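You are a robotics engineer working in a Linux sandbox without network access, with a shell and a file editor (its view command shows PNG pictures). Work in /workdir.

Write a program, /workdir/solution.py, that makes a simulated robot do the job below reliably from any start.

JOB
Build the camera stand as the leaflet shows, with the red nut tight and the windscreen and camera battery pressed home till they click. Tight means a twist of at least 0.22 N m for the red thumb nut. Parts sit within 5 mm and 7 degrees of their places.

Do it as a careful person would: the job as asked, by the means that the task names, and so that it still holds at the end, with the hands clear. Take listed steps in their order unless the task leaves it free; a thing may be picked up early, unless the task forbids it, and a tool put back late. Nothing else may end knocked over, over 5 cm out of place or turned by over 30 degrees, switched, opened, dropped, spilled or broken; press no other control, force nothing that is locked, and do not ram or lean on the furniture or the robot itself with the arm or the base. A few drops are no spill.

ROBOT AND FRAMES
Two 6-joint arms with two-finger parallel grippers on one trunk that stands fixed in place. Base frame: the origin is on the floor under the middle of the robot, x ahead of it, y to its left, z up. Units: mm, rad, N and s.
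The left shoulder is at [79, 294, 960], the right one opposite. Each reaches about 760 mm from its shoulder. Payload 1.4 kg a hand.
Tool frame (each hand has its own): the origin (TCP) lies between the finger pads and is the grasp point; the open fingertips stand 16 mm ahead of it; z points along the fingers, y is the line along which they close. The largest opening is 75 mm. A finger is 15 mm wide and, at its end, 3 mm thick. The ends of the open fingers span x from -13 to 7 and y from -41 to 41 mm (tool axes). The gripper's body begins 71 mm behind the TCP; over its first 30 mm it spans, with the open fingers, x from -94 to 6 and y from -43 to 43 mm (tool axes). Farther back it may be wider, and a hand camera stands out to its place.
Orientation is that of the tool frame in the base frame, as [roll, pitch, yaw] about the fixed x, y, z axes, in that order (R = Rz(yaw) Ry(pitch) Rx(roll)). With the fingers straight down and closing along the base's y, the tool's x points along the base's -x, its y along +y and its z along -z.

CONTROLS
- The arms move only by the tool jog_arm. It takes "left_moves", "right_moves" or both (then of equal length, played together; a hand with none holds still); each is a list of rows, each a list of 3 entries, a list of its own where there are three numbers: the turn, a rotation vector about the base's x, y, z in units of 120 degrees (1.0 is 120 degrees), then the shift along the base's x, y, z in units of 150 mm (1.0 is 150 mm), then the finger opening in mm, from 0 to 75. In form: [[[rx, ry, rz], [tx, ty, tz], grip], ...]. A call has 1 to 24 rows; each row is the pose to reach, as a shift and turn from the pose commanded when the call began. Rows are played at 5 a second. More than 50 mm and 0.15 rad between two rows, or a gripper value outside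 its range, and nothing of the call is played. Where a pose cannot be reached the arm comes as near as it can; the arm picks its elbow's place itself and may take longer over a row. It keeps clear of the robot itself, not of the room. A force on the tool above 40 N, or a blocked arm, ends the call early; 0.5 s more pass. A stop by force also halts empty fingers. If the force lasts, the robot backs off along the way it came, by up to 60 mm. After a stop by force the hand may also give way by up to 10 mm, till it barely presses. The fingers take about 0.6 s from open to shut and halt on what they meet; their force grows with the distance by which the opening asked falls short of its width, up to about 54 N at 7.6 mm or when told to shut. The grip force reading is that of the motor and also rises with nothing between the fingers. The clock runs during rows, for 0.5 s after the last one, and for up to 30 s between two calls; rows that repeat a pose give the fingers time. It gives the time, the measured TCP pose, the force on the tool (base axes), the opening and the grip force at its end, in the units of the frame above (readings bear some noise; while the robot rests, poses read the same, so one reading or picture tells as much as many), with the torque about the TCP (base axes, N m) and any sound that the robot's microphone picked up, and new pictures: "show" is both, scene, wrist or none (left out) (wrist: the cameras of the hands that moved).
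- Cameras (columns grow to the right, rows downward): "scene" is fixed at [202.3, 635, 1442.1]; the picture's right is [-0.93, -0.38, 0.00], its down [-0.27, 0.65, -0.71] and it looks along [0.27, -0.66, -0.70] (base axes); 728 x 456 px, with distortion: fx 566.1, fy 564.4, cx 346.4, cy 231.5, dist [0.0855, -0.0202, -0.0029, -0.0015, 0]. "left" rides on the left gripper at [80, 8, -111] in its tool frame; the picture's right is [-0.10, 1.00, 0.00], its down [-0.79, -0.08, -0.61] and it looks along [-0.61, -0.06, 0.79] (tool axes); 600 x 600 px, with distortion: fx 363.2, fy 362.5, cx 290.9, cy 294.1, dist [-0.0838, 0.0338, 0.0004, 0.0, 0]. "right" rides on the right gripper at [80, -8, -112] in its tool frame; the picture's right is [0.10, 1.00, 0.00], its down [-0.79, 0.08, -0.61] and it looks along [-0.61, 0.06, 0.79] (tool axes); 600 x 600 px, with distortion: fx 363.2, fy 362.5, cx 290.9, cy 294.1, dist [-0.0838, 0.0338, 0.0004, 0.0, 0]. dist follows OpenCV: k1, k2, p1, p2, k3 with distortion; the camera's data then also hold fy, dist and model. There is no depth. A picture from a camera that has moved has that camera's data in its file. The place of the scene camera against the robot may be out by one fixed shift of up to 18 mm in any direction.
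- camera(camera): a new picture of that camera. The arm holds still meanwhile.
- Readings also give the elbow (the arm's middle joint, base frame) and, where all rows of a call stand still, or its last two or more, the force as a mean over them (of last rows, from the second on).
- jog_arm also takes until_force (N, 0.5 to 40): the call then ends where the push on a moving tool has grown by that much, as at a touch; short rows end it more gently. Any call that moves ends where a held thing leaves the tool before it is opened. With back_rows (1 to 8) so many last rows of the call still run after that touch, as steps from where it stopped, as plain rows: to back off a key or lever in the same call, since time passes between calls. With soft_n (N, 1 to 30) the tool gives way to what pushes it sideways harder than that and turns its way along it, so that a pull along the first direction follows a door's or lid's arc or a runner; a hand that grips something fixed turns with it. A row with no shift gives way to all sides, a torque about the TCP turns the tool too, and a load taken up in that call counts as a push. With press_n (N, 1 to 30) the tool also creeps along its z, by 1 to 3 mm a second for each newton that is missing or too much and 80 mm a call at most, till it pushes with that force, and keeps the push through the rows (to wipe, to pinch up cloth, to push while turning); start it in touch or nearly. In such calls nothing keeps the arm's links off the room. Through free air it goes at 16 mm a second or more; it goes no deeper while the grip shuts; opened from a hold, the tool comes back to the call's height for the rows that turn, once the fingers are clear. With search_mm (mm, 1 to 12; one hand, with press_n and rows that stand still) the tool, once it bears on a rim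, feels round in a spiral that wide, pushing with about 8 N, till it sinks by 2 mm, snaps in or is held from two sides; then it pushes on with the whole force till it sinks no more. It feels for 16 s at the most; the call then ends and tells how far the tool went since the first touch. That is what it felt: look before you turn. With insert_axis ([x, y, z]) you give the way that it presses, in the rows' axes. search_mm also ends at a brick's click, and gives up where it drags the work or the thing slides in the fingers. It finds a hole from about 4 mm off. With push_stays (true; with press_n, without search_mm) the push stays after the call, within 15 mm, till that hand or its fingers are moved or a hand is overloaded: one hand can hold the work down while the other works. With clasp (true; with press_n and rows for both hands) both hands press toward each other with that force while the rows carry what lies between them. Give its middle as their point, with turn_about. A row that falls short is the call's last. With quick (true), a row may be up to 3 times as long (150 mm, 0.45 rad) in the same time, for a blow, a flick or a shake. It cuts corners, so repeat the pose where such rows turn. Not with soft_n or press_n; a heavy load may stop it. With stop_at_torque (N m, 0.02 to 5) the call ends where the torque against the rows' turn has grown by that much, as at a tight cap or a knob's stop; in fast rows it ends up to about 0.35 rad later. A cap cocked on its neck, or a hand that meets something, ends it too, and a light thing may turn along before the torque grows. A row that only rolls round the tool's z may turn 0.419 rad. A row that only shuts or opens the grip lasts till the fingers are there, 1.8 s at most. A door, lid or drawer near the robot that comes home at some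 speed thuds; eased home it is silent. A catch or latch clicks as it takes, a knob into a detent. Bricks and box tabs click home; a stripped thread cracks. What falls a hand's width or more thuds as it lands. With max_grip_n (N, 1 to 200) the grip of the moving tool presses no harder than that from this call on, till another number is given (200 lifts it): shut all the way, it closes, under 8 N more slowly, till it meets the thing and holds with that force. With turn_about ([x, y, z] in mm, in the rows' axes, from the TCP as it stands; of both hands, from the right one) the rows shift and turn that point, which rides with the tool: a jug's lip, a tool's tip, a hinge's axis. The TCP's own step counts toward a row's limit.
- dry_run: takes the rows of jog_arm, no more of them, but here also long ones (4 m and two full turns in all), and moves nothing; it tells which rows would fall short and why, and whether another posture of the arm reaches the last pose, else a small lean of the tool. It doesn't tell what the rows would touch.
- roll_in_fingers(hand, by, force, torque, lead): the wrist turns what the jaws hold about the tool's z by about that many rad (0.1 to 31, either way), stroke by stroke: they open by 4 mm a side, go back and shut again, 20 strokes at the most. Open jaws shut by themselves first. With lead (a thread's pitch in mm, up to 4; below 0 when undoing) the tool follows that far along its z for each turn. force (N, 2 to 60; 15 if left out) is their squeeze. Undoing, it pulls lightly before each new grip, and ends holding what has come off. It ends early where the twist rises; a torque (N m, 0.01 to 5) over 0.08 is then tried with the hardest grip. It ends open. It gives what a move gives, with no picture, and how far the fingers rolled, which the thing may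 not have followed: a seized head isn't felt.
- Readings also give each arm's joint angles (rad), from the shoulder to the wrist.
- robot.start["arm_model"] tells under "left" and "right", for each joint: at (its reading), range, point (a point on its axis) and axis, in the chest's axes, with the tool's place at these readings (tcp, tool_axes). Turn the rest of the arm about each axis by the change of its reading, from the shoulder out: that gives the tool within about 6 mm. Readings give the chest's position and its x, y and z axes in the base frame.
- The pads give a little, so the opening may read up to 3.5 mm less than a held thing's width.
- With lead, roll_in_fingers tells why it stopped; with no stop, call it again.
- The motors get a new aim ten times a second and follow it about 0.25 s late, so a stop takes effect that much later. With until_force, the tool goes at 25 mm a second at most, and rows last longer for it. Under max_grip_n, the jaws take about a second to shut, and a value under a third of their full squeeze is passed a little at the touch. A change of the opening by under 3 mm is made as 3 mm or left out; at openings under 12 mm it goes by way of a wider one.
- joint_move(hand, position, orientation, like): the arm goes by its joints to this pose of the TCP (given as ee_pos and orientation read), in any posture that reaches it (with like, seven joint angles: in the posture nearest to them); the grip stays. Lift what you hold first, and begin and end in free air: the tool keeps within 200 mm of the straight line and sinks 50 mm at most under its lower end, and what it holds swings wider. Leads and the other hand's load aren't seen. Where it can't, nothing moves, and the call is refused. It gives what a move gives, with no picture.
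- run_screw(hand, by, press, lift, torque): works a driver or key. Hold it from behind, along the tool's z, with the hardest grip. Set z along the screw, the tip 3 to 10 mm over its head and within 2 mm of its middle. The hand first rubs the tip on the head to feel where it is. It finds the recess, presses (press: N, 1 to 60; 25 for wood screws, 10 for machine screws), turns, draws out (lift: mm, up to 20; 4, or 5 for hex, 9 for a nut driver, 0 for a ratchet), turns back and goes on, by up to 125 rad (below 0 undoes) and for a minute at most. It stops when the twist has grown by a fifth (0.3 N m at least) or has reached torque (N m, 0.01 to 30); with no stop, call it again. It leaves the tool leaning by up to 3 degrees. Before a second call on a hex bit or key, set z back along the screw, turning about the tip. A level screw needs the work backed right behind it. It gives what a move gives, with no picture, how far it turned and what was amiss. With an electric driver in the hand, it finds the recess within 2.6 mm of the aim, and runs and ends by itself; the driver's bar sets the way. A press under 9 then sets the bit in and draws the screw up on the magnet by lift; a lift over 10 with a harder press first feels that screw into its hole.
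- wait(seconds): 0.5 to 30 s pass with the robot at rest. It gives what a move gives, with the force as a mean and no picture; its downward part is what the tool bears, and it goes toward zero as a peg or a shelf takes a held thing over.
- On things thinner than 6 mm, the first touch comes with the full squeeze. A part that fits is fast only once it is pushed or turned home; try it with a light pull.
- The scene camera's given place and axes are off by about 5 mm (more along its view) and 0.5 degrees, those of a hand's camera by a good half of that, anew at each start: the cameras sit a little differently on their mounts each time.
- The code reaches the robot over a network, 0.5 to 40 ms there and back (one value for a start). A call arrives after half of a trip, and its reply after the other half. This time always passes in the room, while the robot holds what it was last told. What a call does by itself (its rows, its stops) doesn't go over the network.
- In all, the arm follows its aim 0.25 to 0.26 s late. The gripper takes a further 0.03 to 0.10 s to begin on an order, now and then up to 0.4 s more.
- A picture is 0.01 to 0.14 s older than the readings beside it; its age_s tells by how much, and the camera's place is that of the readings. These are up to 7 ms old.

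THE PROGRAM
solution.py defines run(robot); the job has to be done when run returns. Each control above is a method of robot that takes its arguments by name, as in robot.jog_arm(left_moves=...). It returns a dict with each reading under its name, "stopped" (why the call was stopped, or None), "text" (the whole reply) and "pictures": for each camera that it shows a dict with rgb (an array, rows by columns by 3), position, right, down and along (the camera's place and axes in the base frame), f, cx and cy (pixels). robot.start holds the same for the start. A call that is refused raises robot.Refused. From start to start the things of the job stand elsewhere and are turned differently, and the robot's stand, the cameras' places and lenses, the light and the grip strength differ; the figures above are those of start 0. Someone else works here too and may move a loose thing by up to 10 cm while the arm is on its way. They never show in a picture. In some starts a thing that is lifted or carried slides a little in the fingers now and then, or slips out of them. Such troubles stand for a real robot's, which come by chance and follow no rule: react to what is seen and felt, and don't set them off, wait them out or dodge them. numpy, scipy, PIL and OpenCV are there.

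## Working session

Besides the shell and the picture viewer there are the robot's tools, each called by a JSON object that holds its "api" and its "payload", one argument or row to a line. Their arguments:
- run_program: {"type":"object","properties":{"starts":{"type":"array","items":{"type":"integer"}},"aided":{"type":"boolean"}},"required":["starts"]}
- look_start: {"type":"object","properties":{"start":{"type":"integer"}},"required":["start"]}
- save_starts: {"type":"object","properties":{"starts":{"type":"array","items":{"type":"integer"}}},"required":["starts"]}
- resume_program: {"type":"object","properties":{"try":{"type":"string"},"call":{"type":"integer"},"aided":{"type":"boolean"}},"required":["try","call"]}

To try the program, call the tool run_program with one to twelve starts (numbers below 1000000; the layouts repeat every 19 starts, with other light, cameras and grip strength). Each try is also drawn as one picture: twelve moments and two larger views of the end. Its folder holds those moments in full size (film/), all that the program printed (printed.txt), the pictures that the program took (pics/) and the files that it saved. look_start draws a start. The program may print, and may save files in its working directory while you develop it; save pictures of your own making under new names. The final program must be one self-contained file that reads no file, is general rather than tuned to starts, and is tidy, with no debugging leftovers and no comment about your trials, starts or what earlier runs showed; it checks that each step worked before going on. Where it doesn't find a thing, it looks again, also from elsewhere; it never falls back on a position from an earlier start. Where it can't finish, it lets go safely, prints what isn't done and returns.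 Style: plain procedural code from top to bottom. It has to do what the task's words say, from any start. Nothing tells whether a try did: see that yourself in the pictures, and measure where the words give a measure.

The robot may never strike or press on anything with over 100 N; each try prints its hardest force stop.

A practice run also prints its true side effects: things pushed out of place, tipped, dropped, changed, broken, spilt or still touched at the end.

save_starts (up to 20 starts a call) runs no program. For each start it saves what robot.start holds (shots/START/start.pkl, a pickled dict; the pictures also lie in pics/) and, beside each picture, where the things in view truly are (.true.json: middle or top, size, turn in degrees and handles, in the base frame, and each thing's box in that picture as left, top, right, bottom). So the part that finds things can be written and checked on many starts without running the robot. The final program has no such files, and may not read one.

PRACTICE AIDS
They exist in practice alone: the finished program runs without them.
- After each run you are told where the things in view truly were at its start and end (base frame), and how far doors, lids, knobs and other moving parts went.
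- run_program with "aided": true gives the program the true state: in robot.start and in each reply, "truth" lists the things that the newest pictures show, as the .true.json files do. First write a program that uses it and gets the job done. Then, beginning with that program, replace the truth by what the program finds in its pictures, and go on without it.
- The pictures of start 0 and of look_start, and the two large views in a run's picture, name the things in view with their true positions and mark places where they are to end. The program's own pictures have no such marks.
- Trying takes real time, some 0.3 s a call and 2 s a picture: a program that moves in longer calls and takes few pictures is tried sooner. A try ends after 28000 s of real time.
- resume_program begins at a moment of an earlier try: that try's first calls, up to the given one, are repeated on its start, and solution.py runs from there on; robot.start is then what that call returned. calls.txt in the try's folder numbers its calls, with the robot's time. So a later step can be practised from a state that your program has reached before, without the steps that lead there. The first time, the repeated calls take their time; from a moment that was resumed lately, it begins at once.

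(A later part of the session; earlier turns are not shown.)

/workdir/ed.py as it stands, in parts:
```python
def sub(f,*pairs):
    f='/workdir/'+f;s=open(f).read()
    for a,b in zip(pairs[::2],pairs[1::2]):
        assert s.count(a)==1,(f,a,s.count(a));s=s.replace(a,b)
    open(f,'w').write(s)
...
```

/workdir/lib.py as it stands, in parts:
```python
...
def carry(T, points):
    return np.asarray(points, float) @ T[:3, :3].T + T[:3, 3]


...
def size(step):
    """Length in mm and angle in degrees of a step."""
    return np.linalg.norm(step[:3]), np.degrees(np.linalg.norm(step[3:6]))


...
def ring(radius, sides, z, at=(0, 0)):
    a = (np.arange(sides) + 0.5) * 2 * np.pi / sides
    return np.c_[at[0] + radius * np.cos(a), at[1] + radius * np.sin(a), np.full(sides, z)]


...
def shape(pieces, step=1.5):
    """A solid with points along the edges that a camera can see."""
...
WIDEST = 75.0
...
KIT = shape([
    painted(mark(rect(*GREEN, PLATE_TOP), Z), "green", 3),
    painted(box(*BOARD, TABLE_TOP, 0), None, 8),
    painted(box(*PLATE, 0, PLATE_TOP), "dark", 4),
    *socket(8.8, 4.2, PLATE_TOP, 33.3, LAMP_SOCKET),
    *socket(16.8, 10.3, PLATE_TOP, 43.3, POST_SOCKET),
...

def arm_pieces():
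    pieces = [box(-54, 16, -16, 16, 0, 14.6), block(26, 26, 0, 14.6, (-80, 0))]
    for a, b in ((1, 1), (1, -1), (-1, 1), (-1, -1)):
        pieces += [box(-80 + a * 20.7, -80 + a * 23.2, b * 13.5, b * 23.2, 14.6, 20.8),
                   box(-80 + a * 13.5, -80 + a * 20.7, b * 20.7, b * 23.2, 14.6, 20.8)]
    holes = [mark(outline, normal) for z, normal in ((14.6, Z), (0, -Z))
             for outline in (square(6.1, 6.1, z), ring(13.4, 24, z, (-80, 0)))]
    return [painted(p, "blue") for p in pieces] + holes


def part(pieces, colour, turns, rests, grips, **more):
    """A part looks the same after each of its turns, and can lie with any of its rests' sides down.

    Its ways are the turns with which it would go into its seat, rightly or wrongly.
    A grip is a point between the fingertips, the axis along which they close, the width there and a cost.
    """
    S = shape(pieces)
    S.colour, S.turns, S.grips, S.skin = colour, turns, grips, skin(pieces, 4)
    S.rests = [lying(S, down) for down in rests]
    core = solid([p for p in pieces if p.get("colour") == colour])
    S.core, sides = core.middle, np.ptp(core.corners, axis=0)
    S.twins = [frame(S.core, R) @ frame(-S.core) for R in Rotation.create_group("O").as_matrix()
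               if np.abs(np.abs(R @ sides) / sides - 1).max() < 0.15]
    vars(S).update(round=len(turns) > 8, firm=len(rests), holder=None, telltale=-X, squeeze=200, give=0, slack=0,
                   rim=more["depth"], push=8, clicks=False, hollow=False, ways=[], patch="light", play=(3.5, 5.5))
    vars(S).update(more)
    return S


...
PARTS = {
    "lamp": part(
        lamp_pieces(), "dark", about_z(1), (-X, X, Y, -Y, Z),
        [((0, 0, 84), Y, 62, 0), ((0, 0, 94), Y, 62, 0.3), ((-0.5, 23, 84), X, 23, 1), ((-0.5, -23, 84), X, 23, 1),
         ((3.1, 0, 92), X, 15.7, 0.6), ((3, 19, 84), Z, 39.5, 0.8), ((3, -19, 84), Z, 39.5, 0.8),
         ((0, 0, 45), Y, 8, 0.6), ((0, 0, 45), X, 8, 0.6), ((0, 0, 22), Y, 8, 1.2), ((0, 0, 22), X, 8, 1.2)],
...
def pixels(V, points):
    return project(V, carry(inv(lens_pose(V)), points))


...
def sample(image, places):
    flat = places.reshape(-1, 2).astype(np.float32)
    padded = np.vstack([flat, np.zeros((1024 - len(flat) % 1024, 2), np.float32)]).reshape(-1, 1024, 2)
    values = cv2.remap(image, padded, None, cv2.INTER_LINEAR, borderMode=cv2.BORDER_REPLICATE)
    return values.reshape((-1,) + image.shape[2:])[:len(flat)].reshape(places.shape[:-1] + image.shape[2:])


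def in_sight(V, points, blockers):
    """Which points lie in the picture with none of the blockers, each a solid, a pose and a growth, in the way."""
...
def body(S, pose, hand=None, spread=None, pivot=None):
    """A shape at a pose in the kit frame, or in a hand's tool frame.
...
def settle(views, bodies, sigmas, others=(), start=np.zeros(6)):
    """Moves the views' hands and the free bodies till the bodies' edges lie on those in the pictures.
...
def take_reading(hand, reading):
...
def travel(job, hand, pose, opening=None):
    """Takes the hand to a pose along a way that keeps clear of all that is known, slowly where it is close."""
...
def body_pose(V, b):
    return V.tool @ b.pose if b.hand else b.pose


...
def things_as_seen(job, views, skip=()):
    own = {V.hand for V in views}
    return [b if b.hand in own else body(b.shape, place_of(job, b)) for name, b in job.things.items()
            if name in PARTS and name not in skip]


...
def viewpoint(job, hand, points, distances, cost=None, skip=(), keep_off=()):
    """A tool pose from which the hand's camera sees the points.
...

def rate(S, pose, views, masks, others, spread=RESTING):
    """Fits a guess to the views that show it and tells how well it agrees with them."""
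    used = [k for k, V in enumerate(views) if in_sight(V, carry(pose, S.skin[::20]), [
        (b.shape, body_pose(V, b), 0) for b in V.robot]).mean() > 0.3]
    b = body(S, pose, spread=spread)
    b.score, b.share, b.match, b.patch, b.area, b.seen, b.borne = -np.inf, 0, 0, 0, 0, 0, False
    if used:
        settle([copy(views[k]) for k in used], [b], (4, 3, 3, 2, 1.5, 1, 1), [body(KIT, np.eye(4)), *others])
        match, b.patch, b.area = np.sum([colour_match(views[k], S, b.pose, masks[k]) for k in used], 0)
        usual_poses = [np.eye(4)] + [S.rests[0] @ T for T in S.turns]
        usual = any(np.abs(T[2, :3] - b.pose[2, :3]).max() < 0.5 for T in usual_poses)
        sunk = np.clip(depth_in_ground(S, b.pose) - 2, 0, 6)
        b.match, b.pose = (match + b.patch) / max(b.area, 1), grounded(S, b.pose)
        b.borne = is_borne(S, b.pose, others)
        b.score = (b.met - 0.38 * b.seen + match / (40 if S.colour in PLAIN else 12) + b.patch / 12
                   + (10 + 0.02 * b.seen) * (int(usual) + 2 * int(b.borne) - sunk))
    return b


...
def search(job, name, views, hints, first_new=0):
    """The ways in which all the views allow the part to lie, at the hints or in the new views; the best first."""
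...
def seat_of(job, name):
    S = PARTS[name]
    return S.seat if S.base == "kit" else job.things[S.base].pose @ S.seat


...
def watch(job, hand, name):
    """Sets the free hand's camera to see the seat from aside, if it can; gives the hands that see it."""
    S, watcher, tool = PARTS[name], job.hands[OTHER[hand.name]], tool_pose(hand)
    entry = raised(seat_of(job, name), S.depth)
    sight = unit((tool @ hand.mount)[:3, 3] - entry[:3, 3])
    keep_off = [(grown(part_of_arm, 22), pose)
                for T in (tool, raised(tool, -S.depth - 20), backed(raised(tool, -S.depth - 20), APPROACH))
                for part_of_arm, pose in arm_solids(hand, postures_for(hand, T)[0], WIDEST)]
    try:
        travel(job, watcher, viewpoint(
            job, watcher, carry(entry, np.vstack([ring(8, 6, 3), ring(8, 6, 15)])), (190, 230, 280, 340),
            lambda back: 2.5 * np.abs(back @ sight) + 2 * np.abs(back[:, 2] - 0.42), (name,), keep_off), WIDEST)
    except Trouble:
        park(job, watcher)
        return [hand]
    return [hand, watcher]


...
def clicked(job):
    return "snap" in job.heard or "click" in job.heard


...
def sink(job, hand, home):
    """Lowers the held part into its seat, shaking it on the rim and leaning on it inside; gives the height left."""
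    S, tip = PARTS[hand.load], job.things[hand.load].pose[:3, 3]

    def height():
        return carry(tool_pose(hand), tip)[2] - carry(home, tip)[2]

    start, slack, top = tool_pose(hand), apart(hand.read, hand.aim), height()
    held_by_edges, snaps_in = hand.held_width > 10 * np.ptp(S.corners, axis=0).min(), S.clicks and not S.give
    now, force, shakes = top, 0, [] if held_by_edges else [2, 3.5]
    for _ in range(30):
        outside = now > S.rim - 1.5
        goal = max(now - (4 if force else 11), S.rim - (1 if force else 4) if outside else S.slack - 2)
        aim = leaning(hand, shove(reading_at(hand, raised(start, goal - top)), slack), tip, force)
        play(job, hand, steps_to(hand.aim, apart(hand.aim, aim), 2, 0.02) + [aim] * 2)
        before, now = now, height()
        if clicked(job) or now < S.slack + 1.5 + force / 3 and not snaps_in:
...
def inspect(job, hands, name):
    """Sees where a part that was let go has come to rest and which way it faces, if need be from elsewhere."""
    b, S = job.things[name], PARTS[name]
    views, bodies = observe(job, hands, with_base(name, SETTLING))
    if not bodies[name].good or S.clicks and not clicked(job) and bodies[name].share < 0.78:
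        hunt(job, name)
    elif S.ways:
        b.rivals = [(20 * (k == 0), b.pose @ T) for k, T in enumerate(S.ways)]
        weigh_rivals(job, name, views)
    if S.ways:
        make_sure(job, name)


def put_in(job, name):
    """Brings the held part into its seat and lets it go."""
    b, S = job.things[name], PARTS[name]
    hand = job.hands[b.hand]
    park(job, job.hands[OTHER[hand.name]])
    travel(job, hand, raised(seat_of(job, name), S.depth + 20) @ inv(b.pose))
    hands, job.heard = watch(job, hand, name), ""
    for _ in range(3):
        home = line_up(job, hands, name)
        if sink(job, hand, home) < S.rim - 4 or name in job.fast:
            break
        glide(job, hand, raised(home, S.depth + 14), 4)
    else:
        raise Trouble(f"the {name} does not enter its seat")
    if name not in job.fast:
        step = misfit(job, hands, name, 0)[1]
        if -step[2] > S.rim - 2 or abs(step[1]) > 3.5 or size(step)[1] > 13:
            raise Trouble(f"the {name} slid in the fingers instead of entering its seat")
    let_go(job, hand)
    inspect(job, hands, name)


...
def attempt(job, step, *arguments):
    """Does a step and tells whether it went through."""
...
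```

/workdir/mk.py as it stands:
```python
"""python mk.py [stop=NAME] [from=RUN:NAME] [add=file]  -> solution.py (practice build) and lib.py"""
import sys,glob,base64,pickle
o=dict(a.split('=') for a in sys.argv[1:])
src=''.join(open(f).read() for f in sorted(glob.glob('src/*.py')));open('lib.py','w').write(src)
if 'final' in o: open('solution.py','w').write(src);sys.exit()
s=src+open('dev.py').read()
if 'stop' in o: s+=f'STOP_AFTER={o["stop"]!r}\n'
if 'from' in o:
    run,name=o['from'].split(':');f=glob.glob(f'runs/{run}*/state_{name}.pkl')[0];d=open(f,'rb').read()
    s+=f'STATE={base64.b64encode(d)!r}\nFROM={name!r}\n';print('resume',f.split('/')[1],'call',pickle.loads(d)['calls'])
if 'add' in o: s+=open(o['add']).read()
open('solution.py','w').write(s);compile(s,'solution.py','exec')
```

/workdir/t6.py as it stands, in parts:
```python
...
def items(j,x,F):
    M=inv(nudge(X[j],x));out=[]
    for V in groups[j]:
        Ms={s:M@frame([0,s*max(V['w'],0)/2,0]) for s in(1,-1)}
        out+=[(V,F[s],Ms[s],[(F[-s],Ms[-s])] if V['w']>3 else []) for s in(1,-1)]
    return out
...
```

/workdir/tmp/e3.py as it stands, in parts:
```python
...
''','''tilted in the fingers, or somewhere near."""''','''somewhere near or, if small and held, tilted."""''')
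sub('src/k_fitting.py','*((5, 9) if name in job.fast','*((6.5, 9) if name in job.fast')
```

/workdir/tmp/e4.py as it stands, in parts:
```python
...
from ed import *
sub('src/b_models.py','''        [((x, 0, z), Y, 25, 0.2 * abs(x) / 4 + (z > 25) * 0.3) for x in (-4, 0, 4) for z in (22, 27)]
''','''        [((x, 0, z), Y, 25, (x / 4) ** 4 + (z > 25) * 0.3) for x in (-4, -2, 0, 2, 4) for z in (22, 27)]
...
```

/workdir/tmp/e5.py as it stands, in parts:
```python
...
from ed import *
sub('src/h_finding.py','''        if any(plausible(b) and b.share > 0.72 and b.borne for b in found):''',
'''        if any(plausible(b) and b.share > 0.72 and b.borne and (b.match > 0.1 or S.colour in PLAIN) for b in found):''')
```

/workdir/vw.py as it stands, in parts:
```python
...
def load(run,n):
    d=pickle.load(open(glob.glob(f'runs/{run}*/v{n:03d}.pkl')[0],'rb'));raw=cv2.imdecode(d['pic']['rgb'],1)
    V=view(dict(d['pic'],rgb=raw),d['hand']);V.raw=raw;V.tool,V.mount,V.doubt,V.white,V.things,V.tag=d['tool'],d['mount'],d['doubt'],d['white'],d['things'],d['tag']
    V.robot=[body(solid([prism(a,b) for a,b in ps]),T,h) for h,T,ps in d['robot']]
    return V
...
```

```bash
cd /workdir && python - <<'EOF'
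from ed import *
sub('src/b_models.py',
'''def arm_pieces():''','''LIGHTS = np.array([(-4.7, y, z) for y in range(-20, 21) for z in range(72, 99)])


def arm_pieces():''',
'''ways=[], patch="light", play=(3.5, 5.5))
    vars(S).update(more)''','''ways=[], patch="light", play=(3.5, 5.5),
                   thin=sides.min() < 6)
    vars(S).update(more)''')
sub('src/h_finding.py',
'''def rate(S, pose, views''','''def lights_show(V, S, pose, others):
    """Whether the picture has the lamp's yellow lights where a white part at this pose would hide them."""
    lamps = [b.pose for b in others if b.shape is PARTS["lamp"]]
    if S.colour != "white" or not lamps:
        return False
    lights = carry(lamps[0], LIGHTS)
    blockers = [(b.shape, body_pose(V, b), -0.25 if b.shape is PARTS["lamp"] else 3) for b in V.robot + others]
    lights = lights[in_sight(V, lights, blockers) & ~in_sight(V, lights, [(S, pose, 0)])]
    if len(lights) < 250:
        return False
    red, _, blue = np.log(sample(V.rgb, pixels(V, lights)) + 4).T
    return np.ptp(np.quantile(red - blue, (0.15, 0.85))) > 0.15


def rate(S, pose, views''',
'''    if used:
        settle([copy(views[k]) for k in used], [b], (4, 3, 3, 2, 1.5, 1, 1), [body(KIT, np.eye(4)), *others])
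''','''    if used:
        settle([copy(views[k]) for k in used], [b], (4, 3, 3, 2, 1.5, 1, 1), [body(KIT, np.eye(4)), *others])
        if any(lights_show(views[k], S, b.pose, others) for k in used):
            b.met = b.share = 0
''')
sub('src/k_fitting.py',
'''    try:
        travel(job, watcher, viewpoint(
            job, watcher, carry(entry, np.vstack([ring(8, 6, 3), ring(8, 6, 15)])), (190, 230, 280, 340),
            lambda back: 2.5 * np.abs(back @ sight) + 2 * np.abs(back[:, 2] - 0.42), (name,), keep_off), WIDEST)
''','''
    def cost(back):
        edge_on = S.thin * np.maximum(0, 0.4 - back @ S.telltale)
        return 2.5 * np.abs(back @ sight) + 2 * np.abs(back[:, 2] - 0.42) + 6 * edge_on

    try:
        travel(job, watcher, viewpoint(job, watcher, carry(entry, np.vstack([ring(8, 6, 3), ring(8, 6, 15)])),
                                       (190, 230, 280, 340), cost, (name,), keep_off), WIDEST)
''',
'''hand.held_width > 10 * np.ptp(S.corners, axis=0).min(), S.clicks''','''S.thin and hand.held_width > 6, S.clicks''',
'''    if not bodies[name].good or S.clicks and not clicked(job) and bodies[name].share < 0.78:
''','''    if (not bodies[name].good or S.clicks and not clicked(job) and bodies[name].share < 0.78
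            or any(lights_show(V, S, b.pose, things_as_seen(job, [], (name,))) for V in views)):
''',
'''size(step)[1] > 13:''','''size(step)[1] > 13 or S.thin and abs(step[5]) > 0.08:''')
EOF
python mk.py stop=diffuser; python lint.py; cat > k18.py <<'EOF'
from vw import *
import lib,re,os
print({n:bool(S.thin) for n,S in PARTS.items()})
vals=[]
_q=np.quantile
def q(a,b):
    r=_q(a,b);vals.append(round(float(np.ptp(r)),3));return r
np.quantile=q
bare=[];cov=[]
for d in sorted(glob.glob('runs/0[3-9][0-9]_*/log.txt')):
    run=d.split('/')[1]
    if not os.path.exists(d[:-7]+'v020.pkl') or int(run[:3])<37: continue
    m=re.search(r'put_in diffuser (.*?)\n(.*?)DONE diffuser',open(d).read(),re.S)
    if not m: continue
    os_=re.findall(r' o(\d+) (.*diffuser.*)',m[2])
    for out,(n,o) in ((bare,os_[0]),(cov,os_[-1])):
        vals.clear()
        for k in range(o.count('kit')):
            V=load(run,int(n)-k);S=PARTS['diffuser'];others=[body(PARTS[a],t[2]) for a,t in V.things.items() if a!='diffuser']
            lights_show(V,S,V.things['lamp'][2]@S.seat if out is bare else V.things['diffuser'][2],others)
        out.append((max(vals,default=-1),run))
for o in (bare,cov): o.sort();print(len(o),o[:6],o[-6:])
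EOF
python k18.py
```

```text
unused global run
attrs never read set()
no docstring []
{'lamp': False, 'diffuser': True, 'microphone': False, 'windscreen': False, 'post': False, 'arm': False, 'nut': False, 'camera': False, 'battery': False}
129 [(0.21, '042_start87'), (0.223, '055_start212'), (0.239, '053_start183'), (0.24, '051_start174'), (0.255, '037_start72'), (0.255, '055_start202')] [(1.191, '049_start147'), (1.193, '037_start64'), (1.206, '056_start219'), (1.216, '047_start132'), (1.246, '055_start209'), (1.403, '037_start70')]
129 [(0.006, '054_start201'), (0.006, '055_start205'), (0.007, '037_start68'), (0.008, '049_start144'), (0.008, '051_start171'), (0.008, '054_start198')] [(0.045, '037_start64'), (0.048, '053_start180'), (0.052, '054_start196'), (0.056, '055_start210'), (0.057, '049_start145'), (0.067, '046_start125')]
```

```bash
cd /workdir && sed -i 's/(0.15, 0.85))) > 0.15/(0.15, 0.85))) > 0.12/' src/h_finding.py && cat > fell.py <<'EOF'

_s2 = survey
def survey(job):
    _s2(job)
    for hand in job.hands.values():
        take_reading(hand, job.robot.start); hand.aim = hand.read; hand.grip = round(hand.width)
    job.done = {"lamp"}; job.things["diffuser"].pose = seat_of(job, "diffuser")
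    attempt(job, inspect, [job.hands["left"], job.hands["right"]], "diffuser")
EOF
python mk.py from=058:end stop=diffuser add=fell.py
```

```text
resume 058_start234 call 90
```

{"api": "resume_program", "payload": {
  "try": "057_start234",
  "call": 115
}}

```text
start 234: the program ran to its end; ended at 425 s after 65 calls; force stops 0; side effects: none; picture: runs/059_start234/film.png
truly, at the start (base frame, mm): silver post middle [553.0, 275.0, 839.0], turned -90.0 degrees; blue camera arm middle [408.0, 429.0, 754.0], turned -172.0 degrees; black camera middle [291.0, 38.0, 774.0], turned -161.0 degrees; small lamp middle [594.0, 152.0, 757.0], turned -13.0 degrees; white diffuser middle [478.0, -155.0, 770.0], turned -90.0 degrees; silver microphone middle [568.0, -170.0, 789.0], turned -90.0 degrees; red thumb nut middle [300.0, 191.0, 756.0], turned -31.0 degrees; yellow camera battery middle [369.0, -220.0, 749.0], turned 46.0 degrees; orange windscreen middle [299.0, 104.0, 759.0], turned 86.0 degrees; stand plate middle [448.0, 100.0, 767.0], turned -90.0 degrees; grey kit board middle [458.0, 100.0, 755.0], turned -90.0 degrees
truly, at the end (base frame, mm): silver post middle [553.0, 275.0, 839.0], turned -90.0 degrees; blue camera arm middle [409.0, 429.0, 754.0], turned -172.0 degrees; black camera middle [291.0, 38.0, 774.0], turned -161.0 degrees; small lamp middle [510.0, 176.0, 805.0], turned -90.0 degrees; white diffuser middle [503.0, 176.0, 845.0], turned -90.0 degrees; red thumb nut middle [300.0, 191.0, 756.0], turned -31.0 degrees; orange windscreen middle [299.0, 104.0, 759.0], turned 86.0 degrees; stand plate middle [448.0, 100.0, 767.0], turned -90.0 degrees; grey kit board middle [458.0, 100.0, 755.0], turned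 -90.0 degrees; stand leaflet middle [738.0, 100.0, 873.0], turned -90.0 degrees; grey tray middle [738.0, 475.0, 760.0], turned -90.0 degrees
[103] the left hand did not get hold of the diffuser
```

```bash
cd /workdir; grep -v -E "^\[[0-9]+ [0-9]+s\] +>" runs/059_start234/log.txt | cut -c1-200; python mk.py stop=diffuser; cd runs/059_start234; python - <<'EOF'
import cv2,glob,numpy as np
fs=[f for f in sorted(glob.glob('o*.jpg')) if cv2.imread(f).shape[1]==520]
ims=[cv2.putText(cv2.imread(f),f,(5,20),0,0.6,(0,255,255),2) for f in fs][:6]
while len(ims)%2: ims.append(0*ims[0])
cv2.imwrite('/workdir/m.png',np.vstack([np.hstack(ims[i:i+2]) for i in range(0,len(ims),2)]))
EOF
```

```text
[92 0s] o034 l kit0.94 (0.3 0.1 0.2|-0.0 -0.0 0.1) r kit0.88 (-0.2 -0.0 -0.1|0.0 0.0 0.1) lamp 0.97/495 (-0.1 0.1 0.0|0.0 0.0 0.1) diffuser 0.64/188 (-0.1 -0.6 0.1|0.3 0.3 0.2)
[92 0s] hunt diffuser
[95 256s]   look_at v035 left [53.6 76.1 99.7] kit 0.92
[95 256s]   adopt diffuser [-17.7 148.1   2. ] up [-1. -0.  0.] 1.00 0.94 80 [155, 131]
[97 262s]   look_at v036 left [-21.8 145.3   2. ] kit 0.89
[97 262s]   adopt diffuser [-17.1 148.5   1.9] up [-1. -0.  0.] 0.99 0.88 200 [282, 195]
[97 262s] STATE diffuser 97
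[97 262s] make_sure diffuser [282, 195] [] calls 0 changed False
[97 262s] take diffuser left w51.0 slant[ 0. -0. -0.]-4 p[-21.8 169.4  14. ] tilt15 az-76 grasp [ 12.3 -21.3  25.5] [-1.   0.3  0. ]
[99 298s] o037 l kit0.80 (0.3 -0.4 -0.2|0.1 -0.1 -0.3) diffuser 1.00/126 (0.1 0.0 -0.0|-0.2 0.7 0.1)
[103 306s] TROUBLE mount:2564 mount:2408 bring_home:2322 pick_up:1991 take:1903 Trouble('the left hand did not get hold of the diffuser')
[103 306s] STATE diffuser1 103
[107 311s] hunt diffuser
[109 315s]   look_at v038 left [-16.5 148.6   3.7] kit 0.93
[109 315s]   adopt diffuser [-31.9 142.2   3.9] up [-1.  -0.  -0.1] 0.99 0.97 219 [254, 169, 151]
[111 320s]   look_at v039 left [-35.8 139.2   4.3] kit 0.88
[111 320s]   adopt diffuser [-31.7 142.6   1.7] up [-1. -0.  0.] 0.94 0.89 292 [335]
[111 320s] make_sure diffuser [335] [] calls 0 changed False
[111 320s] take diffuser left w51.0 slant[-0.  0. -0.]-5 p[-27.8 128.5  14. ] tilt15 az-74 grasp [-12.3  14.7  25.5] [1.  0.3 0. ]
[113 354s] o040 l kit0.90 (0.0 -0.6 -0.2|0.1 -0.1 -0.1) diffuser 1.00/85 (0.1 -0.7 -0.3|0.8 0.3 0.1)
[119 362s] o041 l kit0.88 (-0.4 0.2 -0.2|0.0 0.1 0.1) diffuser 0.99/159 (0.0 0.0 -0.0|0.3 -0.0 0.1)
[119 362s] hand_over p[-65.  -44.9  73.3] tilt30 az-56
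[122 373s] o042 l kit0.90 (-0.2 0.6 -0.1|0.1 0.0 0.1) diffuser 0.99/159 (0.0 0.0 -0.1|-0.1 -0.0 -0.0)
[122 373s] take diffuser right w3.0 slant[0. 0. 0.]0 p[-81.4 -83.5  79.1] tilt66 az49 grasp [ -0.  -19.6  42.7] [ 0.   1.  -0.3]
[125 380s] o043 r kit0.87 (0.3 -0.5 -0.4|-0.2 -0.2 -0.1) diffuser 0.88/72 (0.1 -0.0 0.1|0.0 0.0 -0.0)
[133 392s] o044 r kit0.81 (-0.8 0.6 -0.2|-0.0 -0.1 0.0) diffuser 0.86/143 (0.4 -0.1 -1.4|-0.1 0.1 -0.0)
[133 392s] put_in diffuser p[ 53.4  59.5 118.2] tilt76 az90
[137 401s] o046 r kit0.88 (-1.7 2.1 0.0|0.1 0.1 0.3) l kit0.94 (-0.3 0.5 -0.3|-0.0 0.2 0.2) lamp 0.95/707 (-0.1 0.1 -0.2|0.0 0.2 0.0) diffuser 0.84/287 (0.6 0.3 -0.8|0.3 -0.2 -1.0)
[137 401s] misfit 42 (1.4 -3.0 -16.7|0.0 1.2 -0.3) F [-0.5 -0.7  1.2]
[140 409s] home_in 3 (-0.1 -0.6 -1.6|-0.0 0.0 0.1)
[142 409s] o048 r kit0.92 (-1.2 1.5 -0.0|0.1 0.1 0.2) l kit0.93 (0.0 0.3 0.2|-0.0 -0.0 0.1) lamp 0.94/570 (-0.2 -0.0 -0.1|0.0 0.1 -0.2) diffuser 0.91/281 (0.3 -0.1 -0.8|-0.1 -0.1 0.1)
[142 409s] misfit 42 (0.2 -0.9 -1.8|-0.3 -0.4 -0.2) F [-0.3 -1.   1.5]
[144 415s] home_in 2 (0.6 0.1 -0.2|0.1 -0.3 -0.3)
[146 415s] o050 r kit0.93 (-1.0 1.2 0.0|0.1 0.0 0.2) l kit0.93 (-0.0 0.1 0.2|-0.0 -0.0 0.0) lamp 0.92/566 (-0.0 -0.0 -0.1|-0.0 0.0 -0.1) diffuser 0.88/278 (0.1 0.0 -0.4|-0.1 -0.1 -0.1)
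[146 415s] misfit 42 (0.6 -0.2 -0.2|-0.2 -0.2 -0.4) F [-0.7 -1.3  3.2]
[149 422s] sink 3 reached 9.3 (0.6 0.4 9.2|0.2 -0.0 0.5) F [1.  0.2 2.2]
[151 422s] o052 r kit0.81 (0.0 0.4 -0.1|0.0 0.0 -0.0) l kit0.92 (0.0 -0.1 0.1|0.0 -0.0 0.0) lamp 0.94/579 (0.3 0.0 -0.1|0.0 -0.4 0.4) diffuser 0.99/102 (0.2 -0.0 -0.6|0.5 -0.3 -0.6)
[151 422s] misfit 0 (-3.0 -0.0 -8.5|-0.2 1.7 0.1) F [1.  0.2 2.2]
[151 422s] let_go F [1.  0.2 2.2] slack (-0.4 -0.8 -1.9|0.1 -0.3 -0.4)
[155 425s] o054 r kit0.81 (-0.6 0.3 -1.0|-0.0 0.1 0.0) l kit0.94 (-0.0 -0.1 0.0|-0.0 -0.0 0.0) lamp 0.95/420 (-0.0 -0.0 0.3|0.1 0.3 -0.8) diffuser 0.99/142 (-0.7 -0.0 -0.0|0.1 0.9 0.1)
[155 425s] DONE diffuser offset 1.2 mm 5.0 deg
[155 425s] STATE end 155
[155 425s] END real 161 s
```

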